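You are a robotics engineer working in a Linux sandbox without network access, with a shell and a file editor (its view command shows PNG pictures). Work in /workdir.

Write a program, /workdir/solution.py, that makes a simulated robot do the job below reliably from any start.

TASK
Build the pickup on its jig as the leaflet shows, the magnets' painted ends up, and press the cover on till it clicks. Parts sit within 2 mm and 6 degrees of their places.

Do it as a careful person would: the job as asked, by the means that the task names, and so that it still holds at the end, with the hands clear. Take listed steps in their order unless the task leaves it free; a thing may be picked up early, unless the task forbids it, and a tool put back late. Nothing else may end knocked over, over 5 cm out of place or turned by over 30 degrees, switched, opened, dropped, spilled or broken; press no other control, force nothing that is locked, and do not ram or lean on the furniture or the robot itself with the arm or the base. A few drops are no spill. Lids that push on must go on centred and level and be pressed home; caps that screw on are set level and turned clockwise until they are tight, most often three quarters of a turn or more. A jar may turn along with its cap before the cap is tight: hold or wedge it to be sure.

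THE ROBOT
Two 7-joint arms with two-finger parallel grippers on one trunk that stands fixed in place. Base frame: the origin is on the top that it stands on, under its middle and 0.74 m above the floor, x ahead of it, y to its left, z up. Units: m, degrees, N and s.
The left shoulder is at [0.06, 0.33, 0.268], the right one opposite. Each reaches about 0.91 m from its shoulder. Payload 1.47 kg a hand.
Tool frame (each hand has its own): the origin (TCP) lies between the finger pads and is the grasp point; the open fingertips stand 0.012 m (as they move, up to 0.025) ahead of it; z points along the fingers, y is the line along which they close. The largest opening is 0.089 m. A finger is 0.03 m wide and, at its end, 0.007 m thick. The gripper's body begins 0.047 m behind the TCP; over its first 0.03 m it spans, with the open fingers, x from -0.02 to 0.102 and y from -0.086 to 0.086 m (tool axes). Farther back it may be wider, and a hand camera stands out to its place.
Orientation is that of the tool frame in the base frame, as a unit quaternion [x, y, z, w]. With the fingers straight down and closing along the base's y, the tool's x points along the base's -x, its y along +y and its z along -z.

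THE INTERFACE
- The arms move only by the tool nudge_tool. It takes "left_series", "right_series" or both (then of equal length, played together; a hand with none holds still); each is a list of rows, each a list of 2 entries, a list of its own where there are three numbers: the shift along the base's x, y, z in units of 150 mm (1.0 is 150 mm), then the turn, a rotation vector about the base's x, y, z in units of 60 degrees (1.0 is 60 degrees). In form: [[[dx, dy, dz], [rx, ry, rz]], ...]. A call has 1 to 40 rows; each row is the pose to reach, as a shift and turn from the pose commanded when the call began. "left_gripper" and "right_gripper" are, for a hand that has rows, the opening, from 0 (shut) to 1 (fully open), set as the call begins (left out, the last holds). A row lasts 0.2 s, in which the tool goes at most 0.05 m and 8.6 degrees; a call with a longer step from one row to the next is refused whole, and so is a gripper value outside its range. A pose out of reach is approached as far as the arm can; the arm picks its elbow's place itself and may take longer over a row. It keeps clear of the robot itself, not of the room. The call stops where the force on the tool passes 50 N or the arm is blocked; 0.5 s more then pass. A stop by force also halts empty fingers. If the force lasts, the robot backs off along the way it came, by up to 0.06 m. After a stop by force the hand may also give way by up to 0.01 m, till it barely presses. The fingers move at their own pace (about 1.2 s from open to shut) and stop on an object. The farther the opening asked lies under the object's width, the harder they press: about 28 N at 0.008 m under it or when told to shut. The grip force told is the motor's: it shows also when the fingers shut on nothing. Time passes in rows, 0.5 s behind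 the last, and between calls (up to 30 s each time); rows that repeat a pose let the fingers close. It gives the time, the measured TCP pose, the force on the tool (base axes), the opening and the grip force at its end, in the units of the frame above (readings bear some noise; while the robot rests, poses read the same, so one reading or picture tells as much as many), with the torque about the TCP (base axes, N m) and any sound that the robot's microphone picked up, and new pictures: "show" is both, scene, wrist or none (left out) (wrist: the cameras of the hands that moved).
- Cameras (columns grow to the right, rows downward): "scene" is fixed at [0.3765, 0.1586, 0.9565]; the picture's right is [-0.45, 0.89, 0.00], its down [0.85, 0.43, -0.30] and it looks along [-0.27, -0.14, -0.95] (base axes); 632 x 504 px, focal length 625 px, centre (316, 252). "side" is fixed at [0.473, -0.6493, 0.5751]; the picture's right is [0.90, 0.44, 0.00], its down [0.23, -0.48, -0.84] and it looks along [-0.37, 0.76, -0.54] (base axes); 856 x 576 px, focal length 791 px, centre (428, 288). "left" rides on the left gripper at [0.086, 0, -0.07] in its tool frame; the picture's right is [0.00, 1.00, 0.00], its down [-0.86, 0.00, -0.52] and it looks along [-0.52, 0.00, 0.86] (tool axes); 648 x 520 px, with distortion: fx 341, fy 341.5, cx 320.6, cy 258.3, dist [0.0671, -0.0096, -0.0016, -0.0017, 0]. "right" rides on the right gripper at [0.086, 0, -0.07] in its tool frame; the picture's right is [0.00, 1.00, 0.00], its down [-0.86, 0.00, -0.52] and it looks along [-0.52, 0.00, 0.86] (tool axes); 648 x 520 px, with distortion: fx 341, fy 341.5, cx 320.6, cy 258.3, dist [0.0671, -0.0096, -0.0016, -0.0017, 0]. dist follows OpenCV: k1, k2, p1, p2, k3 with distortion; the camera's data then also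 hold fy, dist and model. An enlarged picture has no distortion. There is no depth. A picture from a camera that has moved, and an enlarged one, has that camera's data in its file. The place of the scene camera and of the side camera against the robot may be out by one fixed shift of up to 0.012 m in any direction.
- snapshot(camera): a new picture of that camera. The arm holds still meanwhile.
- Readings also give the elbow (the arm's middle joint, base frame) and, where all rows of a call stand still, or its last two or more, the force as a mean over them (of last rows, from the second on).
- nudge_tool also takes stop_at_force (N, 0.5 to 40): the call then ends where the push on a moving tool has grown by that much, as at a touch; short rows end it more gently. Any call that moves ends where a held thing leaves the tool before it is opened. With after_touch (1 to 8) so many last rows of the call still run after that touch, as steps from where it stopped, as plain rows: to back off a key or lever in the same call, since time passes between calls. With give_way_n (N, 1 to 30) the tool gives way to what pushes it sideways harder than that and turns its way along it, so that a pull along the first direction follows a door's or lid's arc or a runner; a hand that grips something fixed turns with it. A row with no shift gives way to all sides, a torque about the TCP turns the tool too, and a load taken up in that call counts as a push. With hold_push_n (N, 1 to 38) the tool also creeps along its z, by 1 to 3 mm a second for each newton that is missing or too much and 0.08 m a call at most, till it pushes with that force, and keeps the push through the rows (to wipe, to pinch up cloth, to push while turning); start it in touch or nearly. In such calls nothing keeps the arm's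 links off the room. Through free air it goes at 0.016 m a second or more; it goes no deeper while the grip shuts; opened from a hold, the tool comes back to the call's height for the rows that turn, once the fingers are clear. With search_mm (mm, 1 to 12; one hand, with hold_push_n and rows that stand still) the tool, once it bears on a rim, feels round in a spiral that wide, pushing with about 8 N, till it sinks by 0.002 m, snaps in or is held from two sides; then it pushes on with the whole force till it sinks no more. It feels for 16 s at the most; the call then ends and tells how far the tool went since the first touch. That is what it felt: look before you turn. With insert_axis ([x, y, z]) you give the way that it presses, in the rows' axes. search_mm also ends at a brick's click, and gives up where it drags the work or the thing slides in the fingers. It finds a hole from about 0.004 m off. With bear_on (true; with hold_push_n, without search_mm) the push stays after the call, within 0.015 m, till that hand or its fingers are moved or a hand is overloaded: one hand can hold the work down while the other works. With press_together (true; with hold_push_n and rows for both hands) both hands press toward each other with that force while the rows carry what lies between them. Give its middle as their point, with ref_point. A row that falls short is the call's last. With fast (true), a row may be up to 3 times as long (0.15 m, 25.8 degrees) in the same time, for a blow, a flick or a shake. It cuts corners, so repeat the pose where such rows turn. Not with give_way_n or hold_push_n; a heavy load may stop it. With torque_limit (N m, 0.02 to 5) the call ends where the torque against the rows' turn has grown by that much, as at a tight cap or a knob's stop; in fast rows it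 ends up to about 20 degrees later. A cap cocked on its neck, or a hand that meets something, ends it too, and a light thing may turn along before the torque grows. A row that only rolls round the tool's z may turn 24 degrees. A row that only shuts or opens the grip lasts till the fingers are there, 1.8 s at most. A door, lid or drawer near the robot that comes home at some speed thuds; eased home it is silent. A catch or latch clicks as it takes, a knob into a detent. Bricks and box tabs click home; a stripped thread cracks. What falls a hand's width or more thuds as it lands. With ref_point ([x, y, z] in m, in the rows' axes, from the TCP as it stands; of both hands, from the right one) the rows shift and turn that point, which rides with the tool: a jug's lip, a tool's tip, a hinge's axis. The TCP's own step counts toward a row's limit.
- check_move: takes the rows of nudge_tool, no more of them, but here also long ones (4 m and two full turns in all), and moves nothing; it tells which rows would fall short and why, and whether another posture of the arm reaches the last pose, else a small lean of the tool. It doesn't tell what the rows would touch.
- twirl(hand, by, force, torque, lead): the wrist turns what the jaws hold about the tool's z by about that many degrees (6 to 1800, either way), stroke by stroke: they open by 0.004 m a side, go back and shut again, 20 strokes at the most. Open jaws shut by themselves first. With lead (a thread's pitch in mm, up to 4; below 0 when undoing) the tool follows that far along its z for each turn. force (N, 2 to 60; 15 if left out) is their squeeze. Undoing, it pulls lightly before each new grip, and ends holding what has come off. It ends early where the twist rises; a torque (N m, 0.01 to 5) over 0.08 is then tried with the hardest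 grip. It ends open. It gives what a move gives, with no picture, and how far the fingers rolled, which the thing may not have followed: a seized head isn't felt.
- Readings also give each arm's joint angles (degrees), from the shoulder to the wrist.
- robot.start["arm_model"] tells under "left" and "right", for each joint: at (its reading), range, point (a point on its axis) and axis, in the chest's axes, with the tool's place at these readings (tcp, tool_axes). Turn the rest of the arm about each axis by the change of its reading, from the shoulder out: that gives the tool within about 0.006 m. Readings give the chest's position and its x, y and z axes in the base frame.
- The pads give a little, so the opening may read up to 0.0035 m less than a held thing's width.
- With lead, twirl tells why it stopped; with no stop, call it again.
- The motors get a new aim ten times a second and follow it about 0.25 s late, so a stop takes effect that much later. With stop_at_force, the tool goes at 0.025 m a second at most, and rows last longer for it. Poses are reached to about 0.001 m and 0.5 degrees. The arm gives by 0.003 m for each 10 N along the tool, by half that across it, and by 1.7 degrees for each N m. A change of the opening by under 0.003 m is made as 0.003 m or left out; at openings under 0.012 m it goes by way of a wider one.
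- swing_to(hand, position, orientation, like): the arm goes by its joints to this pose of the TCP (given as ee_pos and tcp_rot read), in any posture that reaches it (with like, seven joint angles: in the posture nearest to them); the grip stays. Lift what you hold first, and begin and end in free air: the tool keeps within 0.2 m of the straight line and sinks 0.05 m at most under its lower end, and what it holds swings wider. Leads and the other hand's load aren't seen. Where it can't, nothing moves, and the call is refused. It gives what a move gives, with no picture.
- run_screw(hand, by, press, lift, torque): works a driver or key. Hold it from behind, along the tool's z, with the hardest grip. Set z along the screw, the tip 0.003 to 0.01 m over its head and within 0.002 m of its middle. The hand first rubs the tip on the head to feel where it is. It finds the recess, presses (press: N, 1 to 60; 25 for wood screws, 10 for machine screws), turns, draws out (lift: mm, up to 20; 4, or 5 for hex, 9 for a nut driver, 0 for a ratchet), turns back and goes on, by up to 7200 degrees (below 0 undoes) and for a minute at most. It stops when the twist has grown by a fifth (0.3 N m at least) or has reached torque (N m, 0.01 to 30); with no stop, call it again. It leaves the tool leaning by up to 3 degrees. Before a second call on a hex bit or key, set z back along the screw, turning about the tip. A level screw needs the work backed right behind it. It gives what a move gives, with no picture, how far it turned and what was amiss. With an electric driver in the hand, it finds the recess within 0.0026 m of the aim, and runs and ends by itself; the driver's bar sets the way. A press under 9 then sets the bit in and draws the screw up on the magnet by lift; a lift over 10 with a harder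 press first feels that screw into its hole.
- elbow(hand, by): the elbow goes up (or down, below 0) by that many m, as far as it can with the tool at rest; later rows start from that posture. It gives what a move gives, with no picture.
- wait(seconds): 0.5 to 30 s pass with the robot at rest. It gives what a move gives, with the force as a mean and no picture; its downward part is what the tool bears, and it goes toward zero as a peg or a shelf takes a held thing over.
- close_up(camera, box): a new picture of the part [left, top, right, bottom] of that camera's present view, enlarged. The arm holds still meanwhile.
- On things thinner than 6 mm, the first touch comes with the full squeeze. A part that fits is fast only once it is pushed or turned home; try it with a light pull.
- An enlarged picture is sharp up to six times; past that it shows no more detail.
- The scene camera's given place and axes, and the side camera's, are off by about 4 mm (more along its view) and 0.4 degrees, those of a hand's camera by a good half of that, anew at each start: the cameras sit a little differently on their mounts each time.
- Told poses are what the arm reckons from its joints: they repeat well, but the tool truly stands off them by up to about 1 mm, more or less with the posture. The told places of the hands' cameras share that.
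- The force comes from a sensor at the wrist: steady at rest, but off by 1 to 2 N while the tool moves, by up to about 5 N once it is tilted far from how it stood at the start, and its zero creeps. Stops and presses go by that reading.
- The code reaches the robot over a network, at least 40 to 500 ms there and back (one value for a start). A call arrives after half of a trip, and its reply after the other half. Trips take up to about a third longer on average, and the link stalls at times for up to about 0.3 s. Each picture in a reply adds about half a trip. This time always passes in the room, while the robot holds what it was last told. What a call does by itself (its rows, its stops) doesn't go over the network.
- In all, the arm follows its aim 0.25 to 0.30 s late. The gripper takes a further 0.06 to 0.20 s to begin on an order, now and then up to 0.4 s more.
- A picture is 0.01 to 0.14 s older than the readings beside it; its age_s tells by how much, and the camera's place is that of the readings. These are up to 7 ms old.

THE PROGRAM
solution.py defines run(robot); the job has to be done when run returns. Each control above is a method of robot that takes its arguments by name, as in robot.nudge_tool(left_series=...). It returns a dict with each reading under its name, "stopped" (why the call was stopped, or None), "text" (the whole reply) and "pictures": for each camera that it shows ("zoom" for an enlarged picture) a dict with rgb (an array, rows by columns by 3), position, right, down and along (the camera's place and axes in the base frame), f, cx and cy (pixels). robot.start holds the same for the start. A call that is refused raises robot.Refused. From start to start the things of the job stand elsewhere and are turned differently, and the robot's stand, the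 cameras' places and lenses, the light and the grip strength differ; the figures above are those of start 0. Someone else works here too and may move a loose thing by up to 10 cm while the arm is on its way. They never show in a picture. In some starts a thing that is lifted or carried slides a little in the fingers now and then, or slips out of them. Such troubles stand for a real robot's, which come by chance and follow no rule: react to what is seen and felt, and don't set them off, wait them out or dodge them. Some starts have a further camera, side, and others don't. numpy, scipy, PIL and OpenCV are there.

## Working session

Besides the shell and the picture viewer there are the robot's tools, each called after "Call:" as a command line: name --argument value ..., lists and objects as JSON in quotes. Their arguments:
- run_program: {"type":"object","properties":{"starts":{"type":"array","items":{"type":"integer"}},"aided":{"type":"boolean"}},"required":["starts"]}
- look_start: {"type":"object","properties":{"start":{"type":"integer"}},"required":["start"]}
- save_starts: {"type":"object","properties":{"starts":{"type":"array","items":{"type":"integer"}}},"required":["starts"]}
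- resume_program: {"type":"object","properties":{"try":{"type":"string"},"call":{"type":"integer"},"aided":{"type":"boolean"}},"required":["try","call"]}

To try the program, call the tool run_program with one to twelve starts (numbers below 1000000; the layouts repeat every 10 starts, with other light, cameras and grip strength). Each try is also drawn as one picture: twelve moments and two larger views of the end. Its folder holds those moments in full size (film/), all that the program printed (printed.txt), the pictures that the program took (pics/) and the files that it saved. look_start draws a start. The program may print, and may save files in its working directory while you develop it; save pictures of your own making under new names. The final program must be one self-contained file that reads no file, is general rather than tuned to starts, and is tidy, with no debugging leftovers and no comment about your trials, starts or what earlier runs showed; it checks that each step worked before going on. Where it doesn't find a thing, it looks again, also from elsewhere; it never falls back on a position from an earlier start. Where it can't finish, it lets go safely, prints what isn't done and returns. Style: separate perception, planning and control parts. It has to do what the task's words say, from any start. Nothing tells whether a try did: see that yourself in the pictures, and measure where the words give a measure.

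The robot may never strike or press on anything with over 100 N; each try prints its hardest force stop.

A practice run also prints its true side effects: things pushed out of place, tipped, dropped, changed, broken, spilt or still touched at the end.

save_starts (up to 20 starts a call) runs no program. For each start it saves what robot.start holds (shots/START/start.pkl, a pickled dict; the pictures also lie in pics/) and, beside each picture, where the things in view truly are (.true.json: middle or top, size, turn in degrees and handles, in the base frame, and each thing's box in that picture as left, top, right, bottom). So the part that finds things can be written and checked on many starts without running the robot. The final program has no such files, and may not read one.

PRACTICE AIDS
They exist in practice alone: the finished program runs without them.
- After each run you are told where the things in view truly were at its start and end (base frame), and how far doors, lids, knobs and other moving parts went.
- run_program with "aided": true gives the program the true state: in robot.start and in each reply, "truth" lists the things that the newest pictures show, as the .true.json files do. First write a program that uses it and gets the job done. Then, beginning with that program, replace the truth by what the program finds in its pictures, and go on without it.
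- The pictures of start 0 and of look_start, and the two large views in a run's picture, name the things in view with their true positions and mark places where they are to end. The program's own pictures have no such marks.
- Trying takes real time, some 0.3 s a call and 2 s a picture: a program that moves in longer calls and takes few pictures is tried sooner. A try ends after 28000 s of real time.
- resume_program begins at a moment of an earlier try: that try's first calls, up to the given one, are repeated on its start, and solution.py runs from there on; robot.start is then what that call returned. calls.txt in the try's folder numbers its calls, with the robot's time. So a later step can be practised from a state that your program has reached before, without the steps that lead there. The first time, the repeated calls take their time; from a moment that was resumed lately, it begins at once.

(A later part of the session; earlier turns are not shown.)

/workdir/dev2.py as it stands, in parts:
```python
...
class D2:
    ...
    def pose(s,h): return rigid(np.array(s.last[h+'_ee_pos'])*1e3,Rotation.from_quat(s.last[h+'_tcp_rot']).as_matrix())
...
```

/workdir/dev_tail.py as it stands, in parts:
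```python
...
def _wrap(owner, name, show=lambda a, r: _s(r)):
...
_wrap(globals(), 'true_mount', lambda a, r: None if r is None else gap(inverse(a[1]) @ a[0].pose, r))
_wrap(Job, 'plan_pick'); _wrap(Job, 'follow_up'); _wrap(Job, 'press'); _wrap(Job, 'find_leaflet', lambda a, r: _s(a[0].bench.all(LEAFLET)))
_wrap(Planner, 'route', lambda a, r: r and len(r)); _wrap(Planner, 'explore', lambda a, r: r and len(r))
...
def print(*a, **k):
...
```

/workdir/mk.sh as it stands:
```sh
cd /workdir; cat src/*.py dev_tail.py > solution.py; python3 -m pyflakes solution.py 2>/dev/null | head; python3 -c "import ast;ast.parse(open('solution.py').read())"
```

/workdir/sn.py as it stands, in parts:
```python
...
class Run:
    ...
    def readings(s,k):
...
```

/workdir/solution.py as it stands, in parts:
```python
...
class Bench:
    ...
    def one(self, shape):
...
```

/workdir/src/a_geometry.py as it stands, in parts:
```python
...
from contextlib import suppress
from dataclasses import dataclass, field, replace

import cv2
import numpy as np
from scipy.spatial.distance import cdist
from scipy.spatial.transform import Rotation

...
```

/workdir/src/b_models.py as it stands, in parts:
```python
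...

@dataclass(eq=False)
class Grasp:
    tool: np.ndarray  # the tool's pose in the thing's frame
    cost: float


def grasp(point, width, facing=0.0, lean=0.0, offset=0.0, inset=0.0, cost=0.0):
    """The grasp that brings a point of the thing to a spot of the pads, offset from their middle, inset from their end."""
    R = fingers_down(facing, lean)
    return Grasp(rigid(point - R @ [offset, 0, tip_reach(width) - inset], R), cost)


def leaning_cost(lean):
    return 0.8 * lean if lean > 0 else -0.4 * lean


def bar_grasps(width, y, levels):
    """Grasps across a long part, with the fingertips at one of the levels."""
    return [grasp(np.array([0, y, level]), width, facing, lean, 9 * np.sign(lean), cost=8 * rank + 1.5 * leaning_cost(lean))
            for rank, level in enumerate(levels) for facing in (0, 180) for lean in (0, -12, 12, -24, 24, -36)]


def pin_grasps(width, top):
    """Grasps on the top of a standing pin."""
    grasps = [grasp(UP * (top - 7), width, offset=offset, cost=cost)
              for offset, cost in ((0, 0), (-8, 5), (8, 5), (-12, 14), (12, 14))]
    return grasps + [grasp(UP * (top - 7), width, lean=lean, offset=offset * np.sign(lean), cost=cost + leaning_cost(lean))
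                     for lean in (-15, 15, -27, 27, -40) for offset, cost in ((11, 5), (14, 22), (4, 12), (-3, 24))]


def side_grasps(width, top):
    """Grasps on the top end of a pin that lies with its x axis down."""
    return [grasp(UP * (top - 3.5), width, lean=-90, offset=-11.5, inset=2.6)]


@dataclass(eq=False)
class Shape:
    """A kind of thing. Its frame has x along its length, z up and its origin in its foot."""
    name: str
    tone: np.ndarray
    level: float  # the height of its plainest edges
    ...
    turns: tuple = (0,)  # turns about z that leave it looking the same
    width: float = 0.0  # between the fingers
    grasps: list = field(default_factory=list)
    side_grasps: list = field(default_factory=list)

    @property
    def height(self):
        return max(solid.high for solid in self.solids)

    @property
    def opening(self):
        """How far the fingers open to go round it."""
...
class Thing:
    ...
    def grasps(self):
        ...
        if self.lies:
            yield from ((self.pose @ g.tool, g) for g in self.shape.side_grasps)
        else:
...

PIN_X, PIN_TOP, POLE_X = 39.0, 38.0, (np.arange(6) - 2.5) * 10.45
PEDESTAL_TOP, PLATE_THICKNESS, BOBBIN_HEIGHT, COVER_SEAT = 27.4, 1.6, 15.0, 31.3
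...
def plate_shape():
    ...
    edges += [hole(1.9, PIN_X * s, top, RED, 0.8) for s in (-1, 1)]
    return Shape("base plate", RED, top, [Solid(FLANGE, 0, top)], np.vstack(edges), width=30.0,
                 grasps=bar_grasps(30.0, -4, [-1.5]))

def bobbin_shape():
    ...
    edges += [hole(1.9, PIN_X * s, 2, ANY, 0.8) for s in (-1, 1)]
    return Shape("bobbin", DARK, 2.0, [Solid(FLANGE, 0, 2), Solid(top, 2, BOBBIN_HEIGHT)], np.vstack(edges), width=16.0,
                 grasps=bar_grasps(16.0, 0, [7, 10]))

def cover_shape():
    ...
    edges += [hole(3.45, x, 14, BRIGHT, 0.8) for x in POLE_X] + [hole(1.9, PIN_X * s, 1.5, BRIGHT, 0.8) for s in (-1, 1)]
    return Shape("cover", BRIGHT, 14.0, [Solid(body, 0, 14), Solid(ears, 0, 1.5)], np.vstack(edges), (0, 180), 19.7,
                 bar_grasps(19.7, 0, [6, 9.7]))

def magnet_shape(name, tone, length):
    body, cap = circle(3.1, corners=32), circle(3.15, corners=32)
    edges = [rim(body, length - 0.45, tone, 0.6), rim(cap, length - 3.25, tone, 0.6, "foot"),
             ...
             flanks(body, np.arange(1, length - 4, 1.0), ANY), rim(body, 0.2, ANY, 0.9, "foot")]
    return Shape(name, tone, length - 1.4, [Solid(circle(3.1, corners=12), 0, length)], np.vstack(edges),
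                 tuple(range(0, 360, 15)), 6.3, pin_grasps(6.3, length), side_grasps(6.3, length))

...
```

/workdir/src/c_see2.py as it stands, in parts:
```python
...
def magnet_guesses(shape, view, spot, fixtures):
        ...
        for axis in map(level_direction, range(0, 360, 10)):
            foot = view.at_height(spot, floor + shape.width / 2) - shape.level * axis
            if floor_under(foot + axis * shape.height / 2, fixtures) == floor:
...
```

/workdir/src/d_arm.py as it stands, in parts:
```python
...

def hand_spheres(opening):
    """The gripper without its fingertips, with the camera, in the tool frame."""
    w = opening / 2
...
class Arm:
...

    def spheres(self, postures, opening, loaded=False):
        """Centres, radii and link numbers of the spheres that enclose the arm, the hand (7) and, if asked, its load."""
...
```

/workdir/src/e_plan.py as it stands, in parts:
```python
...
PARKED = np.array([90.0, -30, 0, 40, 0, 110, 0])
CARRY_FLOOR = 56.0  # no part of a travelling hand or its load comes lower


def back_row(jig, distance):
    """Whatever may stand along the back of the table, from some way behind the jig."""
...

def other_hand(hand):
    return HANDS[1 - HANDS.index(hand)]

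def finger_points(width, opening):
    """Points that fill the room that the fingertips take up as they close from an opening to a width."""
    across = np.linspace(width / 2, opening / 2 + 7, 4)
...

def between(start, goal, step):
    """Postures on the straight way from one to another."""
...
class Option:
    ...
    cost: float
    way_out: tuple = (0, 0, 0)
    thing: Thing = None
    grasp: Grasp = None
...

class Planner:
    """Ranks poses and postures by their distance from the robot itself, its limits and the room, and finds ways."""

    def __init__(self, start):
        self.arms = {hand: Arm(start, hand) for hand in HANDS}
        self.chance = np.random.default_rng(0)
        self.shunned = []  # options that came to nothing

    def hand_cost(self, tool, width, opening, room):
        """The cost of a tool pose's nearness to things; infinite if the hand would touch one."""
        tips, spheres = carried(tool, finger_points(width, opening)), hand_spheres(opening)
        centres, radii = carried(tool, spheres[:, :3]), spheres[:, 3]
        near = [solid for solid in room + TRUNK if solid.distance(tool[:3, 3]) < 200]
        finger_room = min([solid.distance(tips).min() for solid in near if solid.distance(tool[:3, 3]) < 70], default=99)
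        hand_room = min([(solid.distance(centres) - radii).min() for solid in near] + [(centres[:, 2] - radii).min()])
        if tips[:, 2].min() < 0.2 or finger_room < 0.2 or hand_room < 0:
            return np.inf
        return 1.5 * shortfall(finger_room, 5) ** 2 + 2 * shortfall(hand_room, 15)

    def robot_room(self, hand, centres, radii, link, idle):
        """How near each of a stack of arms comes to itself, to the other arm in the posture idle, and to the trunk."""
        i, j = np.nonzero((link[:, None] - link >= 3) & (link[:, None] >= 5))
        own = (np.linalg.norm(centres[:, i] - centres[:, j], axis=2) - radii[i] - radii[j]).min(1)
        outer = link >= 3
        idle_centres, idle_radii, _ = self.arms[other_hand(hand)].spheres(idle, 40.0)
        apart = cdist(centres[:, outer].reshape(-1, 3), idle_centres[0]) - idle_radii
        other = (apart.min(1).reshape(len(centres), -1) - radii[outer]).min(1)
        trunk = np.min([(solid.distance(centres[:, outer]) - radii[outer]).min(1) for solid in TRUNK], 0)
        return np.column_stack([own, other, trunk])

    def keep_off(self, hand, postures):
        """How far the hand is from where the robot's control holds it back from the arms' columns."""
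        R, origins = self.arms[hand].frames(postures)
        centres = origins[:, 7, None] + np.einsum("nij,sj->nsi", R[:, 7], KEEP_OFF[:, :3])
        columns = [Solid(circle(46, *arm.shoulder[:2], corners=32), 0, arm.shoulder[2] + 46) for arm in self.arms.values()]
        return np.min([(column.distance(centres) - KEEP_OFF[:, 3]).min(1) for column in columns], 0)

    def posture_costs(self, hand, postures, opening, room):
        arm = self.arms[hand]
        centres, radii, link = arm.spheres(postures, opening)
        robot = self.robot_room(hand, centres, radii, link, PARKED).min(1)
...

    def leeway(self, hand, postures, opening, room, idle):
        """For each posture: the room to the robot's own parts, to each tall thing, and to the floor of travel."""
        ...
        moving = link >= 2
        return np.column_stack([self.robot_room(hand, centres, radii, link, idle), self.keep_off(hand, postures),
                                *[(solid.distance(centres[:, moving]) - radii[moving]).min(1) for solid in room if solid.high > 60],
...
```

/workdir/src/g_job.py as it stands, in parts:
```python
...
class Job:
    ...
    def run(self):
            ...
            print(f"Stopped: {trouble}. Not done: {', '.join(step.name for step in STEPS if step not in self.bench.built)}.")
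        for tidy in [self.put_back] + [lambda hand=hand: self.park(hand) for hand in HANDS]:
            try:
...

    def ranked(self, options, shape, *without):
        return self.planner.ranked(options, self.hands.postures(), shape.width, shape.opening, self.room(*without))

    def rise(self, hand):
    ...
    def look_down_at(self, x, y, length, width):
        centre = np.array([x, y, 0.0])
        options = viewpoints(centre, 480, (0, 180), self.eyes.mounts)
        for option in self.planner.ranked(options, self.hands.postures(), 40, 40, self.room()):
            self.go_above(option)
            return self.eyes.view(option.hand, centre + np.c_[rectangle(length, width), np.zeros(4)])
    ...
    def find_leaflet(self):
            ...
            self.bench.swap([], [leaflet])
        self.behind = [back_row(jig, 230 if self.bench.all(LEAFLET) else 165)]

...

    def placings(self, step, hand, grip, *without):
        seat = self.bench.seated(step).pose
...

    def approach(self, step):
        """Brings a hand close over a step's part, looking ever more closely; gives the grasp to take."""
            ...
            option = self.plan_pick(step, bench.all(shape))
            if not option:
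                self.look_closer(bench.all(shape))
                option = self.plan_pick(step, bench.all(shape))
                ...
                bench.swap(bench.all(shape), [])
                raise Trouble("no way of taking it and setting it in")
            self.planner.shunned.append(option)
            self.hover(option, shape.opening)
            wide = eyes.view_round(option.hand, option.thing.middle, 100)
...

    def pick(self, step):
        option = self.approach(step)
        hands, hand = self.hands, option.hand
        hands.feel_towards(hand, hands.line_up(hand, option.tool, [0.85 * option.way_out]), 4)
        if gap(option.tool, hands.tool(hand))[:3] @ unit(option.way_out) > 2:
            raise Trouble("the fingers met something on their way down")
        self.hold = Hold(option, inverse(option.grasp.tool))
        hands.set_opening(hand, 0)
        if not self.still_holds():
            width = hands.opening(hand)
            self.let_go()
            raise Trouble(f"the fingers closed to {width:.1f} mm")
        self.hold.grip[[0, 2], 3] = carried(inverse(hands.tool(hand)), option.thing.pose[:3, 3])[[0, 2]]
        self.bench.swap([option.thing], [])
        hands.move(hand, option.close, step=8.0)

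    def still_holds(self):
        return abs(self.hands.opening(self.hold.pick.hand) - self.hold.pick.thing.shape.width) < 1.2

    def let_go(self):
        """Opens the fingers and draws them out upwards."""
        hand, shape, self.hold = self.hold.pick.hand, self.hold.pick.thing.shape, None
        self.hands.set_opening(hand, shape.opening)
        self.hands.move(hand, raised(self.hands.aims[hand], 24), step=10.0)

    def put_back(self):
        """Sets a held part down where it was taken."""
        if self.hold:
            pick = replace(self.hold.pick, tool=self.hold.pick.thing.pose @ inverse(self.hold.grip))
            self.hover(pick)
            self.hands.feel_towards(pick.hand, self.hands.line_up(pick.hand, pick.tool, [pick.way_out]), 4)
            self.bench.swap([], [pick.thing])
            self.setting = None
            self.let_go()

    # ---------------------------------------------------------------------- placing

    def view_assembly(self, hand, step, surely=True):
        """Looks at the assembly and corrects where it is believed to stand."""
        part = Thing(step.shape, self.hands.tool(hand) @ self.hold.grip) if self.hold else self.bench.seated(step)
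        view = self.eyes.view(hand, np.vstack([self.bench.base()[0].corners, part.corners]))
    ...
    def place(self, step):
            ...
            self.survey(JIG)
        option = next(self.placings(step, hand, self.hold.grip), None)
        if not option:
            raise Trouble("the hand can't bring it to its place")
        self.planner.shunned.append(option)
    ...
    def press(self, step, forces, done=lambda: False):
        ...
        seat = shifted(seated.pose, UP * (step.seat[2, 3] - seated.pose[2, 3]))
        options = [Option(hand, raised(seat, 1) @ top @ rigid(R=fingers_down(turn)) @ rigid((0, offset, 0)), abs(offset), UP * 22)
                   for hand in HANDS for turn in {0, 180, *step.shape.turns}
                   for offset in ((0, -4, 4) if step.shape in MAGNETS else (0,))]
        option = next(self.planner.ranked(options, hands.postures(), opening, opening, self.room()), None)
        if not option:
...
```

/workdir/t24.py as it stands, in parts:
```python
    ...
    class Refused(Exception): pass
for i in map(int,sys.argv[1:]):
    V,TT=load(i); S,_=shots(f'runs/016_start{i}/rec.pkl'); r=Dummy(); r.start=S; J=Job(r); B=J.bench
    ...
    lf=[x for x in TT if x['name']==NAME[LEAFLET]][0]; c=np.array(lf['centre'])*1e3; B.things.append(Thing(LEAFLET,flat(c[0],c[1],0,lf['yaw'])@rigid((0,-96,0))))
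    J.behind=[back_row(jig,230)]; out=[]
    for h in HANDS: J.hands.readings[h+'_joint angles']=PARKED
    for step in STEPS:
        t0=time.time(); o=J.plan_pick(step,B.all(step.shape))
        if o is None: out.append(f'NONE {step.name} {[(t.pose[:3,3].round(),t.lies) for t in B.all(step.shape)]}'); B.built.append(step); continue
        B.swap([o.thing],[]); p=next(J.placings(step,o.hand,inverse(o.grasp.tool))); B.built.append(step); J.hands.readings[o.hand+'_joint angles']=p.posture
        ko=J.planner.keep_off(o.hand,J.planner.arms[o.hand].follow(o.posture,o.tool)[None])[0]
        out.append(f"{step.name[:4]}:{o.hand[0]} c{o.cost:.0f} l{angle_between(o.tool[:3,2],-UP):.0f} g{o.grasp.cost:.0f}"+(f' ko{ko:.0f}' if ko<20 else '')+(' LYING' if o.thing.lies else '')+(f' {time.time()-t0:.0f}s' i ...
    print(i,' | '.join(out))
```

```bash
cd /workdir; python3 - <<'E'
s=open('t24.py').read()
a=s.index('for i in map'); b=s.index('    for step in STEPS:')
body=s[a:b].split('\n',1)[1]
open('t25.py','w').write(s[:a]+'def setup(i):\n'+body+'''    return J,B,S
def why(J,hand,tool,shape,room,verbose=True):
    P=J.planner; hc=P.hand_cost(tool,shape.width,shape.opening,room)
    if not np.isfinite(hc):
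        tips=carried(tool,finger_points(shape.width,shape.opening)); sp=hand_spheres(shape.opening); c=carried(tool,sp[:,:3])
        return f"hand(tips z{tips[:,2].min():.1f} fr{min(s.distance(tips).min() for s in room):.1f} hr{min([(s.distance(c)-sp[:,3]).min() for s in room+TRUNK]+[(c[:,2]-sp[:,3]).min()]):.0f})"
    arm=P.arms[hand]; Q=arm.postures(tool,6.0)
    if not len(Q): return 'noIK'
    c,r,l=arm.spheres(Q,shape.opening); rob=P.robot_room(hand,c,r,l,PARKED).min(1); ko=P.keep_off(hand,Q); links=(l>=2)&(l<7)
    cl=np.min([(s.distance(c[:,links])-r[links]).min(1) for s in room if s.high>60],0); fl=(c[:,links,2]-r[links]).min(1)-30
    M=np.column_stack([rob-3,ko,cl-5,fl-5,arm.margin(Q)-3,Q[:,3]-32]); k=M.min(1).argmax()
    if M[k].min()>0: return f'ok{hc:.0f}+{P.posture_costs(hand,Q,shape.opening,room).min():.0f}'
    return ['robot','keepoff','room','floor','limit','elbow'][M[k].argmin()]+f'{M[k].min():.0f}'
if __name__=='__main__':
  from collections import Counter
  for a in sys.argv[1:]:
    i,k,x,y=map(int,a.split(',')); J,B,S=setup(i); step=STEPS[k]; B.built=STEPS[:k]; t=B.nearest(step.shape,np.array([x,y,10.]),40)
    B.things=[u for u in B.things if u.shape not in [s.shape for s in STEPS[:k] if s.shape in PARTS]]
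    print('==',a,t.pose[:3,3].round(1),'yaw',round(heading(t.pose[:3,2 if t.lies else 0])),'tilt',round(t.tilt)); room=J.room(t)
    for g in (t.shape.side_grasps if t.lies else t.shape.grasps):
        for h in HANDS:
            pk=Counter(why(J,h,tool,t.shape,room) for tool,gg in t.grasps() if gg is g); seat=B.seated(step).pose
            pl=Counter(why(J,h,raised(seat@flat(0,0,0,turn),step.caught)@g.tool,t.shape,room) for turn in t.shape.turns)
            f=lambda C: sorted(C,key=lambda s:(not s.startswith('ok'),s.startswith('noIK'),s.startswith('hand'),len(s),s))[:3 if t.lies else 1]
            if t.lies or not f(pk)[0].startswith(('noIK','robot-[2-9]')): print(f'  g{g.cost:.0f} lean{angle_between(g.tool[:3,2],-UP):.0f} x{g.tool[0,0]:+.0f} {h[0]}',f(pk),f(pl))
''')
E
(python3 t25.py 0,1,112,-240 6,3,141,-169 7,7,218,-263 > o1.txt 2>&1 & python3 t25.py 5,0,117,52 3,8,280,98 > o2.txt 2>&1; wait); grep -v " r \['robot\|\['noIK" o1.txt; grep -v "\['noIK" o2.txt | head -50
```

```text
== 0,1,112,-240 [ 112.5 -240.5    8.8] yaw 162 tilt 1
  g0 lean0 x+1 l ['keepoff-16'] ['robot-0']
  g0 lean0 x+1 r ['keepoff-16'] ['robot-0']
  g7 lean12 x+1 l ['keepoff-15'] ['robot-0']
  g7 lean12 x+1 r ['keepoff-15'] ['robot-0']
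  g14 lean12 x+1 l ['keepoff-18'] ['robot-0']
  g14 lean12 x+1 r ['keepoff-18'] ['robot-0']
  g14 lean24 x+1 l ['keepoff-9'] ['ok14+57']
  g14 lean24 x+1 r ['keepoff-9'] ['ok14+67']
  g29 lean24 x+1 l ['keepoff-19'] ['robot-0']
  g29 lean24 x+1 r ['keepoff-19'] ['robot-0']
  g22 lean36 x+1 l ['keepoff-2'] ['ok0+42']
  g22 lean36 x+1 r ['keepoff-2'] ['ok0+69']
  g0 lean0 x-1 l ['keepoff-16'] ['robot-0']
  g0 lean0 x-1 r ['keepoff-16'] ['robot-0']
  g7 lean12 x-1 l ['keepoff-18'] ['robot-0']
  g7 lean12 x-1 r ['keepoff-18'] ['robot-0']
  g14 lean12 x-1 l ['keepoff-15'] ['robot-0']
  g14 lean12 x-1 r ['keepoff-15'] ['robot-0']
  g14 lean24 x-1 l ['keepoff-19'] ['robot-0']
  g14 lean24 x-1 r ['keepoff-19'] ['robot-0']
  g29 lean24 x-1 l ['keepoff-9'] ['ok14+53']
  g29 lean24 x-1 r ['keepoff-9'] ['ok14+67']
  g22 lean36 x-1 l ['keepoff-17'] ['hand(tips z36.5 fr7.5 hr-1)']
  g22 lean36 x-1 r ['keepoff-17'] ['hand(tips z36.5 fr7.5 hr-1)']
  g8 lean0 x+1 l ['keepoff-16'] ['ok23+70']
  g8 lean0 x+1 r ['keepoff-16'] ['ok23+68']
  g15 lean12 x+1 l ['keepoff-15'] ['ok23+70']
  g15 lean12 x+1 r ['keepoff-15'] ['ok23+73']
  g22 lean12 x+1 l ['keepoff-18'] ['ok23+70']
  g22 lean12 x+1 r ['keepoff-18'] ['ok23+66']
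  g22 lean24 x+1 l ['keepoff-9'] ['ok14+57']
  g22 lean24 x+1 r ['keepoff-9'] ['ok14+65']
  g37 lean24 x+1 l ['keepoff-19'] ['robot-0']
  g37 lean24 x+1 r ['keepoff-19'] ['robot-0']
  g30 lean36 x+1 l ['keepoff-2'] ['ok0+42']
  g30 lean36 x+1 r ['keepoff-2'] ['ok0+71']
  g8 lean0 x-1 l ['keepoff-16'] ['ok23+66']
  g8 lean0 x-1 r ['keepoff-16'] ['ok23+70']
  g15 lean12 x-1 l ['keepoff-18'] ['ok23+70']
  g15 lean12 x-1 r ['keepoff-18'] ['ok23+69']
  g22 lean12 x-1 l ['keepoff-15'] ['ok23+67']
  g22 lean12 x-1 r ['keepoff-15'] ['ok23+73']
  g22 lean24 x-1 l ['keepoff-19'] ['robot-0']
  g22 lean24 x-1 r ['keepoff-19'] ['robot-0']
  g37 lean24 x-1 l ['keepoff-9'] ['ok14+53']
  g37 lean24 x-1 r ['keepoff-9'] ['ok14+65']
  g30 lean36 x-1 l ['keepoff-17'] ['robot-3']
  g30 lean36 x-1 r ['keepoff-17'] ['robot-3']
== 6,3,141,-169 [ 151.8 -171.     3.1] yaw 170 tilt 90
  g0 lean90 x+0 l ['ok0+0'] ['room-7', 'floor-6', 'room-50']
  g0 lean90 x+0 r ['ok0+13'] ['room-7', 'floor-6', 'room-50']
== 7,7,218,-263 [ 218.3 -253.5    3.1] yaw -92 tilt 90
  g0 lean90 x+0 l ['hand(tips z0.5 fr-6.6 hr-2)'] ['floor-9', 'room-18', 'room-50']
  g0 lean90 x+0 r ['hand(tips z0.5 fr-6.6 hr-2)'] ['floor-9', 'room-50', 'room-77']
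== 5,0,117,52 [116.7  51.7  14.5] yaw -92 tilt 14
  g0 lean0 x+1 l ['hand(tips z6.7 fr-2.3 hr7)'] ['ok13+0']
  g0 lean0 x+1 r ['hand(tips z6.7 fr-2.3 hr7)'] ['ok13+8']
  g7 lean12 x+1 l ['hand(tips z6.2 fr-2.8 hr15)'] ['ok0+3']
  g7 lean12 x+1 r ['hand(tips z6.2 fr-2.8 hr15)'] ['ok0+8']
  g14 lean12 x+1 l ['hand(tips z7.1 fr-1.9 hr7)'] ['ok0+0']
  g14 lean12 x+1 r ['hand(tips z7.1 fr-1.9 hr7)'] ['ok0+7']
  g14 lean24 x+1 l ['hand(tips z5.1 fr-3.9 hr16)'] ['ok0+12']
  g14 lean24 x+1 r ['hand(tips z5.1 fr-3.9 hr16)'] ['ok0+9']
  g29 lean24 x+1 l ['hand(tips z5.9 fr-3.1 hr-5)'] ['ok0+0']
  g29 lean24 x+1 r ['hand(tips z5.9 fr-3.1 hr-5)'] ['ok0+23']
  g22 lean36 x+1 l ['hand(tips z4.1 fr-4.1 hr13)'] ['ok0+11']
  g22 lean36 x+1 r ['hand(tips z4.1 fr-4.1 hr13)'] ['ok0+14']
  g0 lean0 x-1 l ['hand(tips z6.7 fr-2.3 hr7)'] ['ok13+3']
  g0 lean0 x-1 r ['hand(tips z6.7 fr-2.3 hr7)'] ['ok13+8']
  g7 lean12 x-1 l ['hand(tips z7.1 fr-1.9 hr7)'] ['ok0+3']
  g7 lean12 x-1 r ['hand(tips z7.1 fr-1.9 hr7)'] ['ok0+7']
  g14 lean12 x-1 l ['hand(tips z6.2 fr-2.8 hr15)'] ['ok0+4']
  g14 lean12 x-1 r ['hand(tips z6.2 fr-2.8 hr15)'] ['ok0+8']
  g14 lean24 x-1 l ['hand(tips z5.9 fr-3.1 hr-5)'] ['ok0+3']
  g14 lean24 x-1 r ['hand(tips z5.9 fr-3.1 hr-5)'] ['ok0+24']
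  g29 lean24 x-1 l ['hand(tips z5.1 fr-3.9 hr16)'] ['ok0+12']
  g29 lean24 x-1 r ['hand(tips z5.1 fr-3.9 hr16)'] ['ok0+6']
  g22 lean36 x-1 l ['hand(tips z4.8 fr-4.2 hr-7)'] ['ok0+32']
  g22 lean36 x-1 r ['hand(tips z4.8 fr-4.2 hr-7)'] ['ok0+74']
== 3,8,280,98 [280.5  97.6   5.1] yaw 84 tilt 30
  g0 lean0 x+1 l ['hand(tips z-0.8 fr6.4 hr-14)'] ['ok19+8']
  g0 lean0 x+1 r ['hand(tips z-0.8 fr6.4 hr-14)'] ['ok19+14']
  g7 lean12 x+1 l ['hand(tips z-1.8 fr5.4 hr-10)'] ['ok18+9']
  g7 lean12 x+1 r ['hand(tips z-1.8 fr5.4 hr-10)'] ['ok18+9']
  g14 lean12 x+1 l ['hand(tips z-1.8 fr5.4 hr-10)'] ['ok18+6']
  g14 lean12 x+1 r ['hand(tips z-1.8 fr5.4 hr-10)'] ['ok18+7']
  g14 lean24 x+1 l ['hand(tips z-2.9 fr4.3 hr-2)'] ['ok18+4']
  g14 lean24 x+1 r ['hand(tips z-2.9 fr4.3 hr-2)'] ['ok18+12']
  g29 lean24 x+1 l ['hand(tips z-2.9 fr4.3 hr-2)'] ['ok18+2']
  g29 lean24 x+1 r ['hand(tips z-2.9 fr4.3 hr-2)'] ['ok18+10']
  g22 lean36 x+1 l ['hand(tips z-3.8 fr3.2 hr9)'] ['ok19+3']
  g22 lean36 x+1 r ['hand(tips z-3.8 fr3.2 hr9)'] ['ok19+13']
  g0 lean0 x-1 l ['hand(tips z-0.8 fr6.4 hr-14)'] ['ok19+8']
  g0 lean0 x-1 r ['hand(tips z-0.8 fr6.4 hr-14)'] ['ok19+14']
  g7 lean12 x-1 l ['hand(tips z-1.8 fr5.4 hr-10)'] ['ok18+9']
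  g7 lean12 x-1 r ['hand(tips z-1.8 fr5.4 hr-10)'] ['ok18+9']
  g14 lean12 x-1 l ['hand(tips z-1.8 fr5.4 hr-10)'] ['ok18+6']
  g14 lean12 x-1 r ['hand(tips z-1.8 fr5.4 hr-10)'] ['ok18+7']
  g14 lean24 x-1 l ['hand(tips z-2.9 fr4.3 hr-2)'] ['ok18+4']
  g14 lean24 x-1 r ['hand(tips z-2.9 fr4.3 hr-2)'] ['ok18+12']
  g29 lean24 x-1 l ['hand(tips z-2.9 fr4.3 hr-2)'] ['ok18+2']
  g29 lean24 x-1 r ['hand(tips z-2.9 fr4.3 hr-2)'] ['ok18+10']
  g22 lean36 x-1 l ['hand(tips z-3.8 fr3.2 hr9)'] ['ok19+3']
  g22 lean36 x-1 r ['hand(tips z-3.8 fr3.2 hr9)'] ['ok19+13']
```

```bash
cd /workdir; cat > t26.py <<'E'
exec(open('t25.py').read().split("if __name__=='__main__':\n  from")[0])
import cProfile,pstats
J,B,S=setup(3); B.built=STEPS[:4]
for h in HANDS: J.hands.readings[h+'_joint angles']=PARKED
cProfile.run('J.plan_pick(STEPS[4],B.all(BLUE_MAGNET))','p.out'); pstats.Stats('p.out').sort_stats('cumtime').print_stats(14)
E
python3 t26.py | tail -20 | cut -c1-140; cat runs/020_start2/printed.txt | cut -c1-150 | head -40
```

```text
   Ordered by: cumulative time
   List reduced from 217 to 14 due to restriction <14>

   ncalls  tottime  percall  cumtime  percall filename:lineno(function)
        1    0.000    0.000   36.986   36.986 {built-in method builtins.exec}
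        1    0.000    0.000   36.986   36.986 <string>:1(<module>)
        1    0.009    0.009   36.986   36.986 /workdir/src/g_job.py:157(plan_pick)
      107    0.065    0.001   36.804    0.344 /workdir/src/e_plan.py:132(ranked)
     6130    0.104    0.000   21.618    0.004 /workdir/src/e_plan.py:168(best_postures)
     2036    0.359    0.000   19.267    0.009 /workdir/src/e_plan.py:118(posture_costs)
   350016    5.769    0.000   13.452    0.000 /workdir/src/a_geometry.py:151(distance)
     5480    0.353    0.000   12.680    0.002 /workdir/src/e_plan.py:89(hand_cost)
     2036    2.512    0.001   12.226    0.006 /workdir/src/e_plan.py:100(robot_room)
    12132    0.176    0.000    7.663    0.001 /workdir/src/d_arm.py:13(hand_spheres)
   133452    0.921    0.000    7.147    0.000 /workdir/src/d_arm.py:7(beads)
   688289    7.037    0.000    7.037    0.000 {method 'reduce' of 'numpy.ufunc' objects}
     4072    0.256    0.000    4.192    0.001 /workdir/src/d_arm.py:71(spheres)
```

```bash
cd /workdir; python3 - <<'E'
from sub import sub
import re
def cut(path,a,b,new):
    path='src/'+path; s=open(path).read(); i=s.index(a); j=s.index(b,i) if b else len(s); open(path,'w').write(s[:i]+new+s[j:])
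sub('a_geometry.py',"from dataclasses import dataclass, field, replace\n","from dataclasses import dataclass, field, replace\nfrom functools import cache\n")
cut('b_models.py','@dataclass(eq=False)\nclass Grasp','@dataclass(eq=False)\nclass Shape','''@dataclass(eq=False)
class Grasp:
    tool: np.ndarray  # the tool's pose in the thing's frame
    width: float  # between the fingers
    cost: float

    @property
    def jaws(self):
        """The openings of the fingers while they hold the thing and while they go round it."""
        return self.width, self.width + (7 if self.width < 10 else 10)


def grasp(point, width, R, offset=0.0, inset=0.0, cost=0.0):
    """The grasp that brings a point of the thing to a spot of the pads, offset from their middle, inset from their end."""
    return Grasp(rigid(point - R @ [offset, 0, tip_reach(width) - inset], R), width, cost)


def leaning_cost(lean):
    return 0.8 * lean if lean > 0 else -0.4 * lean


def bar_grasps(width, y, levels, aside):
    """Grasps across a long part, at its middle or some way aside, with the fingertips at one of the levels."""
    return [grasp(np.array([x, y, level]), width, fingers_down(facing, lean), 9 * np.sign(lean),
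                  cost=8 * rank + 1.5 * leaning_cost(lean) + 16 * (x != 0))
            for rank, level in enumerate(levels) for x in (0, -aside, aside)
            for facing in (0, 180) for lean in (0, -12, 12, -24, 24, -36, -45)]


def pin_grasps(width, top):
    """Grasps on the top of a standing pin."""
    upright = [(7, 0, offset, cost) for offset, cost in ((0, 0), (-8, 5), (8, 5), (-12, 14), (12, 14))]
    leaning = [(depth, lean, offset * np.sign(lean), cost + leaning_cost(lean)) for lean in (-15, 15, -27, 27, -40)
               for depth, offset, cost in ((7, 11, 5), (7, 14, 22), (6, 3, 18), (4, 12, 45))]
    return [grasp(UP * (top - depth), width, fingers_down(0, lean), offset, cost=cost)
            for depth, lean, offset, cost in upright + leaning]


def lying_grasps(width, top):
    """Grasps on a pin that lies with its x axis down: across its top end, or end to end, which only serves to move it."""
    across = grasp(UP * (top - 3.5), width, fingers_down(0, -90), -11.5, 2.6)
    return [across] + [grasp(UP * top / 2, top, fingers_down(0, -90) @ spin("z", turn + skew), offset, 2.6, 30 + abs(skew))
                       for turn in (90, -90) for skew in (0, -10, 10, -20, 20) for offset in (0, -8, 8, -11, 11)]


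''')
cut('b_models.py','    width: float = 0.0  # between','@dataclass(eq=False)\nclass Thing','''    grasps: list = field(default_factory=list)
    lying_grasps: list = field(default_factory=list)

    @property
    def height(self):
        return max(solid.high for solid in self.solids)


''')
sub('b_models.py',"self.shape.side_grasps","self.shape.lying_grasps")
sub('b_models.py',"""np.vstack(edges), width=30.0,
                 grasps=bar_grasps(30.0, -4, [-1.5]))""","np.vstack(edges), grasps=bar_grasps(30.0, -4, [-1.5], 7))")
sub('b_models.py',"""np.vstack(edges), width=16.0,
                 grasps=bar_grasps(16.0, 0, [7, 10]))""","""np.vstack(edges),
                 grasps=bar_grasps(16.0, 0, [7, 10], 14))""")
sub('b_models.py',"""(0, 180), 19.7,
                 bar_grasps(19.7, 0, [6, 9.7]))""","""(0, 180),
                 bar_grasps(19.7, 0, [6, 9.7], 14))""")
sub('b_models.py',"tuple(range(0, 360, 15)), 6.3, pin_grasps(6.3, length), side_grasps(6.3, length))","tuple(range(0, 360, 15)), pin_grasps(6.3, length), lying_grasps(6.3, length))")
sub('b_models.py',"body, cap = circle(3.1, corners=32), circle(3.15, corners=32)","body, cap = circle(POLE_RADIUS, corners=32), circle(POLE_RADIUS + 0.05, corners=32)")
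sub('b_models.py',"[Solid(circle(3.1, corners=12), 0, length)]","[Solid(circle(POLE_RADIUS, corners=12), 0, length)]")
sub('b_models.py',"PIN_X, PIN_TOP, POLE_X = 39.0, 38.0, (np.arange(6) - 2.5) * 10.45","PIN_X, PIN_TOP, POLE_X, POLE_RADIUS = 39.0, 38.0, (np.arange(6) - 2.5) * 10.45, 3.1")
sub('c_see2.py',"floor + shape.width / 2","floor + POLE_RADIUS")
sub('d_arm.py',"def hand_spheres(opening):","@cache\ndef hand_spheres(opening):")
sub('e_plan.py',"def finger_points(width, opening):","@cache\ndef finger_points(width, opening):")
cut('e_plan.py','def back_row','def other_hand','''def back_row(jig, leaflet):
    """Whatever may stand along the back of the table, beside and behind the leaflet or, if none was seen, all along."""
    if not leaflet:
        return [Solid(rectangle(3000, 600, y=465), 0, 300, jig.pose)]
    middle = carried(inverse(jig.pose), leaflet.pose[:3, 3])[0]
    return [Solid(rectangle(length, 600, middle + x, 300 + y), 0, 300, jig.pose)
            for length, x, y in ((1500, -950, 230), (400, 0, 330), (1500, 950, 230))]


''')
sub('e_plan.py','''    way_out: tuple = (0, 0, 0)
''','''    jaws: tuple = (40.0, 40.0)  # the openings between which the fingers move there
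    way_out: tuple = (0, 0, 0)
''')
cut('e_plan.py','class Planner','    def leeway','''class Planner:
    """Ranks poses and postures by their distance from the robot itself, its limits and the room, and finds ways."""

    def __init__(self, start):
        self.arms = {hand: Arm(start, hand) for hand in HANDS}
        self.columns = [Solid(circle(46, *arm.shoulder[:2], corners=32), 0, arm.shoulder[2] + 46) for arm in self.arms.values()]
        self.chance = np.random.default_rng(0)
        self.shunned = []  # options that came to nothing

    def keep_off(self, centres):
        """How far the hand's keep-off spheres are from the arms' columns."""
        return np.min([(column.distance(centres) - KEEP_OFF[:, 3]).min(-1) for column in self.columns], 0)

    def hand_cost(self, tool, jaws, room):
        """The cost of a tool pose's nearness to things; infinite if the hand would touch one."""
        tips, spheres = carried(tool, finger_points(*jaws)), hand_spheres(jaws[1])
        centres, radii = carried(tool, spheres[:, :3]), spheres[:, 3]
        keep_off = self.keep_off(carried(tool, KEEP_OFF[:, :3]))
        if keep_off < 0 or tips[:, 2].min() < 0.2:
            return np.inf
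        finger_room, hand_room = 99.0, (centres[:, 2] - radii).min()
        for solid in room + TRUNK:
            distance = solid.distance(tool[:3, 3])
            if distance < 70:
                finger_room = min(finger_room, solid.distance(tips).min())
            if distance < 200:
                hand_room = min(hand_room, (solid.distance(centres) - radii).min())
            if finger_room < 0.2 or hand_room < 0:
                return np.inf
        return 1.5 * shortfall(finger_room, 5) ** 2 + 2 * shortfall(hand_room, 15) + 0.4 * shortfall(keep_off, 15) ** 2

    def robot_room(self, hand, centres, radii, link, idle):
        """How near each of a stack of arms comes to itself, to the other arm in the posture idle, and to the trunk."""
        own = np.min([spheres_apart(centres[:, link == k], radii[link == k], centres[:, link <= k - 3], radii[link <= k - 3])
                      for k in (5, 6, 7)], 0)
        centres, radii = centres[:, link >= 3], radii[link >= 3]
        other = spheres_apart(centres, radii, *self.arms[other_hand(hand)].spheres(idle, 40.0)[:2])
        trunk = np.min([(solid.distance(centres) - radii).min(1) for solid in TRUNK], 0)
        return np.column_stack([own, other, trunk])

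    def posture_costs(self, hand, postures, opening, room):
        arm = self.arms[hand]
        centres, radii, link = arm.spheres(postures, opening)
        robot = self.robot_room(hand, centres, radii, link, PARKED).min(1)
        centres, radii = centres[:, (link >= 2) & (link < 7)], radii[(link >= 2) & (link < 7)]
        lowest = (centres[..., 2] - radii).min(1)
        clear = np.min([lowest] + [(solid.distance(centres) - radii).min(1) for solid in room if solid.high > lowest.min() - 50], 0)
        margin, elbow, wrist = arm.margin(postures), postures[:, 3], np.abs(postures[:, 5])
        costs = (0.03 * shortfall(robot, 50) ** 2 + 0.03 * shortfall(clear, 50) ** 2 + 0.1 * shortfall(margin, 25) ** 2
                 + 0.05 * shortfall(elbow, 65) ** 2 + 0.05 * shortfall(wrist, 25) ** 2
                 + 0.04 * np.abs(postures[:, [2, 4]]).sum(1))
        return np.where((robot > 3) & (clear > 8) & (margin > 3) & (elbow > 32), costs, np.inf)

    def ranked(self, options, now, room):
        """Yields the options that the robot can take up, each with a posture, the cheaper ones first.

        now: the present posture of each arm; a long way from there counts against an option.
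        """
        order, unknown = itertools.count(), 16  # what is put on an option's cost till its posture is known
        queue = [(option.cost + unknown, next(order), False, option) for option in options]
        heapq.heapify(queue)
        while queue:
            _, _, is_clear, option = heapq.heappop(queue)
            if option.posture is not None:
                yield from filter(None, [self.confirmed(option, room)])
            elif not is_clear:
                cost = option.cost + self.hand_cost(option.tool, option.jaws, room) + 40 * self.failures_like(option)
                if np.isfinite(cost):
                    heapq.heappush(queue, (cost + unknown, next(order), True, replace(option, cost=cost)))
            else:
                for cost, posture in self.best_postures(option, now[option.hand], room):
                    heapq.heappush(queue, (cost, next(order), True, replace(option, cost=cost, posture=posture)))

    def confirmed(self, option, room):
        """An option with the posture in which the arm hovers above it; None if it can't go straight down from there."""
        poses = option.tool, option.hover
        postures = [self.arms[option.hand].follow(option.posture, pose) for pose in poses]
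        if any(posture is None for posture in postures):
            return None
        cost = (sum(self.hand_cost(pose, option.jaws, room) for pose in poses)
                + self.posture_costs(option.hand, np.array(postures), option.jaws[1], room).sum())
        return replace(option, posture=postures[1]) if np.isfinite(cost) else None

    def failures_like(self, option):
        gaps = [gap(failed.tool, option.tool) for failed in self.shunned if failed.hand == option.hand]
        return sum(np.linalg.norm(way[:3]) < 25 and np.linalg.norm(way[3:]) < 20 for way in gaps)

    def best_postures(self, option, now, room):
        """Yields (cost, posture) for a few unlike postures that reach an option's pose."""
        postures = self.arms[option.hand].postures(option.tool, 6.0)
        if len(postures):
            way = np.abs(postures - now)
            costs = option.cost + 0.015 * way.sum(1) + 12 * (way.max(1) > 35)
            costs += self.posture_costs(option.hand, postures, option.jaws[1], room)
            for _ in range(3):
                best = costs.argmin()
                if np.isfinite(costs[best]):
                    yield costs[best], postures[best]
                costs[np.abs(postures - postures[best]).max(1) < 40] = np.inf

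    def resting_places(self, thing, room):
        """Yields (pose, cost) for places to set a thing down: where it was, and on the bare table near there."""
        x, y, _ = thing.pose[:3, 3]
        level = thing.pose if thing.lies else flat(x, y, 0, heading(thing.pose[:3, 0]))
        level = raised(level, -Thing(thing.shape, level).corners[:, 2].min())
        yield thing.pose, 150
        for distance, direction in itertools.product((30, 50, 75), range(0, 360, 30)):
            pose = shifted(level, distance * level_direction(direction))
            corners = Thing(thing.shape, pose).corners
            free = min(solid.distance(corners).min() - (80 if solid in TRUNK + self.columns else 0)
                       for solid in room + TRUNK + self.columns)
            if free > 3:
                yield pose, distance / 5 + 3 * shortfall(free, 30)

''')
sub('e_plan.py',"self.keep_off(hand, postures),","self.keep_off(self.arms[hand].on_tool(postures, KEEP_OFF[:, :3])),")
sub('e_plan.py','''def between(start''','''def spheres_apart(centres, radii, other_centres, other_radii):
    """The least gap between two sets of spheres, for each of a stack."""
    squares = ((centres ** 2).sum(2)[:, :, None] + (other_centres ** 2).sum(2)[:, None]
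               - 2 * centres @ other_centres.transpose(0, 2, 1))
    return (np.sqrt(np.maximum(squares, 0)) - radii[:, None] - other_radii).min((1, 2))


def between(start''')
sub('a_geometry.py',"from scipy.spatial.distance import cdist\n","")
sub('d_arm.py','''    def spheres(self''','''    def on_tool(self, postures, points):
        R, origins = self.frames(postures)
        return origins[:, 7, None] + points @ R[:, 7].transpose(0, 2, 1)

    def spheres(self''')
# ---- job
sub('g_job.py','''    def ranked(self, options, shape, *without):
        return self.planner.ranked(options, self.hands.postures(), shape.width, shape.opening, self.room(*without))
''','''    def ranked(self, options, *without):
        return self.planner.ranked(options, self.hands.postures(), self.room(*without))
''')
sub('g_job.py','''        options = viewpoints(centre, 480, (0, 180), self.eyes.mounts)
        for option in self.planner.ranked(options, self.hands.postures(), 40, 40, self.room()):
''','''        for option in self.ranked(viewpoints(centre, 480, (0, 180), self.eyes.mounts)):
''')
sub('g_job.py','''        self.behind = [back_row(jig, 230 if self.bench.all(LEAFLET) else 165)]''','''        self.behind = back_row(self.bench.one(JIG), self.bench.one(LEAFLET))''')
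cut('g_job.py','    def placings','    def approach','''    def placings(self, step, hand, grasp, grip, *without):
        seat = self.bench.seated(step).pose
        options = [Option(hand, raised(seat @ flat(0, 0, 0, turn), step.caught) @ inverse(grip), 0.0, grasp.jaws, UP * 22)
                   for turn in step.shape.turns]
        return self.ranked(options, *without)

    def plan_pick(self, step, things):
        """The cheapest way of taking one of some things and setting it in; failing that, of taking one at all."""
        ways = [self.ranked([Option(hand, tool, g.cost, g.jaws, thing.way_out, thing, g)
                             for tool, g in thing.grasps() for hand in HANDS], thing) for thing in things]
        best, placing_costs = None, {}
        for option in itertools.islice(heapq.merge(*ways, key=lambda option: option.cost), 150):
            if best and option.cost > best.cost - 25:
                break
            key = option.hand, option.grasp
            if key not in placing_costs:
                placing = next(self.placings(step, *key, inverse(option.grasp.tool), option.thing), None)
                placing_costs[key] = placing.cost if placing else DETOUR_COST
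            if not best or option.cost + placing_costs[key] < best.cost:
                best = replace(option, cost=option.cost + placing_costs[key])
        return best

    def follow_up(self, option, thing):
        """The same option for its thing as newly seen, if that still serves."""
        if thing.lies != option.thing.lies:
            return None
        tool = min((tool for tool, g in thing.grasps() if g is option.grasp),
                   key=lambda tool: np.linalg.norm(gap(tool, option.tool)[3:]))
        again = replace(option, tool=tool, thing=thing, way_out=thing.way_out)
        return self.planner.confirmed(again, self.room(thing)) if self.is_at(again) else None

    def look_closer(self, things):
        for thing in things:
            for option in itertools.islice(self.ranked(viewpoints(thing.middle, 230, range(0, 360, 30), self.eyes.mounts)), 1):
                self.go_above(option)
                self.bench.review(self.eyes.view_round(option.hand, thing.middle, 100))

''')
sub('g_job.py','''            if not option:
                self.look_closer''','''            if not option or option.cost > DETOUR_COST:
                self.look_closer''')
sub('g_job.py','"no way of taking it and setting it in"','"no way of taking it"')
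sub('g_job.py',"self.hover(option, shape.opening)","self.hover(option, option.jaws[1])")
sub('e_plan.py',"CARRY_FLOOR =","DETOUR_COST = 1000.0  # of a grasp that only serves to set a part down somewhere else\nCARRY_FLOOR =")
cut('g_job.py','    def pick(self','    # ---------------------------------------------------------------------- placing','''    def pick(self, step):
        option = self.approach(step)
        hands, hand = self.hands, option.hand
        aim = hands.line_up(hand, option.tool, [0.85 * option.way_out])
        hands.feel_towards(hand, raised(aim, -5 * option.thing.lies), 4)
        if gap(option.tool, hands.tool(hand))[:3] @ unit(option.way_out) > 2:
            raise Trouble("the fingers met something on their way down")
        self.hold = Hold(option, inverse(option.grasp.tool))
        hands.set_opening(hand, 0)
        if not self.still_holds():
            width = hands.opening(hand)
            self.let_go()
            raise Trouble(f"the fingers closed to {width:.1f} mm")
        self.hold.grip[[0, 2], 3] += carried(inverse(hands.tool(hand)), option.tool[:3, 3])[[0, 2]]
        self.bench.swap([option.thing], [])
        hands.move(hand, option.close, step=8.0)

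    def still_holds(self):
        return abs(self.hands.opening(self.hold.pick.hand) - self.hold.pick.grasp.width) < 1.2

    def let_go(self):
        """Opens the fingers and draws them out upwards."""
        pick, self.hold = self.hold.pick, None
        self.hands.set_opening(pick.hand, pick.jaws[1])
        self.hands.move(pick.hand, raised(self.hands.aims[pick.hand], 24), step=10.0)

    def set_aside(self):
        """Sets a held part down, if it can where it is easier to take."""
        if not self.hold:
            return
        pick, grip = self.hold.pick, self.hold.grip
        options = [Option(pick.hand, raised(pose, 1) @ inverse(grip), cost, pick.jaws, UP * 22, Thing(pick.thing.shape, pose))
                   for pose, cost in self.planner.resting_places(pick.thing, self.room())]
        option = next(self.ranked(options), pick)
        self.hover(option)
        self.hands.feel_towards(pick.hand, raised(self.hands.line_up(pick.hand, option.tool, [option.way_out]), -5), 4)
        self.bench.swap([], [option.thing])
        self.setting = None
        self.let_go()

''')
s=open('src/g_job.py').read().replace('self.put_back','self.set_aside')
s=s.replace('''        option = next(self.placings(step, hand, self.hold.grip), None)
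        if not option:
            raise Trouble("the hand can't bring it to its place")''','''        option = next(self.placings(step, hand, self.hold.pick.grasp, self.hold.grip), None)
        if not option:
            self.set_aside()
            raise Trouble("it had to be set down for another grasp")''')
s=s.replace("@ rigid((0, offset, 0)), abs(offset), UP * 22)","@ rigid((0, offset, 0)), abs(offset),\n                          (opening, opening), UP * 22)")
s=s.replace("next(self.planner.ranked(options, hands.postures(), opening, opening, self.room()), None)","next(self.ranked(options), None)")
open('src/g_job.py','w').write(s)
s=open('t24.py').read()
s=s.replace("J.behind=[back_row(jig,230)]","J.behind=back_row(B.one(JIG),B.one(LEAFLET))").replace("p=next(J.placings(step,o.hand,inverse(o.grasp.tool))); B.built.append(step); J.hands.readings[o.hand+'_joint angles']=p.posture","p=next(J.placings(step,o.hand,o.grasp,inverse(o.grasp.tool)),o); B.built.append(step); J.hands.readings[o.hand+'_joint angles']=p.posture")
s=s.replace("J.planner.keep_off(o.hand,J.planner.arms[o.hand].follow(o.posture,o.tool)[None])[0]","J.planner.keep_off(carried(o.tool,KEEP_OFF[:,:3]))")
s=s.replace("(' LYING' if o.thing.lies else '')","(f' LYING yaw{heading(p.tool[:3,2]):.0f} {p.posture.round()}' if o.thing.lies else '')")
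open('t24.py','w').write(s)
E
(python3 t24.py 0 1 2 3 4 > o1.txt 2>&1 & python3 t24.py 5 6 7 8 9 > o2.txt 2>&1; wait); cat o1.txt o2.txt
```

```text
0 base:r c132 l53 g27 3s | bobb:l c116 l44 g43 ko12 | red :r c43 l0 g5 | red :r c31 l0 g5 | blue:r c34 l0 g0 | blue:r c43 l0 g0 | blue:r c35 l0 g5 ko16 | blue:r c75 l0 g14 ko14 | cove:r c236 l31 g23
1 base:r c107 l43 g27 | bobb:l c34 l2 g0 | red :l c58 l40 g21 ko19 | red :r c90 l27 g27 ko13 | blue:r c66 l27 g16 ko16 4s | blue:r c78 l0 g14 3s | blue:r c72 l0 g14 | blue:l c79 l40 g21 ko11 | cove:l c49 l7 g0
2 base:r c77 l10 g14 | bobb:r c48 l1 g0 | red :l c44 l0 g5 | red :l c52 l15 g28 | blue:l c41 l0 g0 | blue:l c40 l0 g0 | blue:l c43 l0 g5 | blue:l c41 l0 g5 | cove:l c61 l4 g14
3 base:r c62 l14 g14 | bobb:r c38 l0 g0 | red :l c48 l0 g14 | red :l c46 l27 g27 ko19 | blue:l c41 l0 g0 3s | blue:l c42 l0 g0 | blue:l c42 l0 g5 ko17 | blue:l c64 l27 g27 ko19 | cove:l c67 l32 g22
4 base:r c82 l2 g0 | bobb:r c32 l0 g0 | red :l c33 l0 g0 | red :l c42 l0 g5 | blue:l c40 l0 g0 4s | blue:l c35 l0 g5 3s | blue:l c45 l0 g5 | blue:r c68 l40 g21 3s | cove:r c60 l13 g15
5 NONE base plate [(array([117.,  52.,  14.]), False)] | bobb:l c37 l1 g0 | red :l c51 l0 g14 | red :r c83 l0 g14 | blue:l c34 l0 g0 | blue:l c53 l27 g16 ko16 | blue:r c165 l27 g40 ko4 | blue:r c250 l40 g61 ko3 | cove:l c53 l2 g0
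6 base:r c77 l12 g14 | bobb:r c45 l0 g0 | red :l c33 l0 g0 | red :l c74 l0 g0 LYING yaw120 [  45.   65.   30.   71.   -1.  138. -154.] | blue:l c54 l0 g0 5s | blue:l c48 l0 g5 4s | blue:l c39 l0 g5 | blue:l c29 l0 g5 ko15 | cove:r c47 l8 g0
7 base:r c70 l11 g7 | bobb:r c46 l1 g0 | red :l c32 l0 g0 | red :l c20 l0 g0 | blue:l c37 l0 g0 3s | blue:l c54 l15 g17 ko11 3s | blue:l c76 l0 g14 | blue:l c1074 l0 g50 LYING yaw88 [72. 35.  3. 86. -2. 59. 54.] | cove:r c68 l10 g7
8 base:r c96 l44 g27 | bobb:l c37 l1 g0 | red :l c32 l15 g11 | red :r c74 l0 g14 | blue:l c38 l0 g0 | blue:l c39 l0 g0 | blue:l c56 l27 g27 ko19 | blue:r c79 l27 g27 ko13 | cove:l c47 l1 g0
9 base:r c72 l12 g14 | bobb:r c21 l1 g0 | red :l c34 l0 g0 | red :l c43 l0 g14 ko15 | blue:l c61 l0 g14 3s | blue:l c63 l27 g27 ko17 4s | blue:l c71 l27 g44 ko13 | blue:l c120 l40 g38 ko11 | cove:r c58 l6 g14
```

```bash
cd /workdir; python3 - <<'E'
from sub import sub
sub('b_models.py',"    return 0.8 * lean if lean > 0 else -0.4 * lean\n","    return (0.8 if lean > 0 else 0.4) * abs(lean) + 0.08 * max(abs(lean) - 30, 0) ** 2\n")
sub('./dev_tail.py',"_wrap(Job, 'press');","_wrap(Job, 'press'); _wrap(Job, 'insert', lambda a, r: f'search={a[3]} lift {r:.1f}'); _wrap(Job, 'set_aside'); _wrap(Job, 'look_closer');")
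E
sh mk.sh
```

```text
(no output)
```

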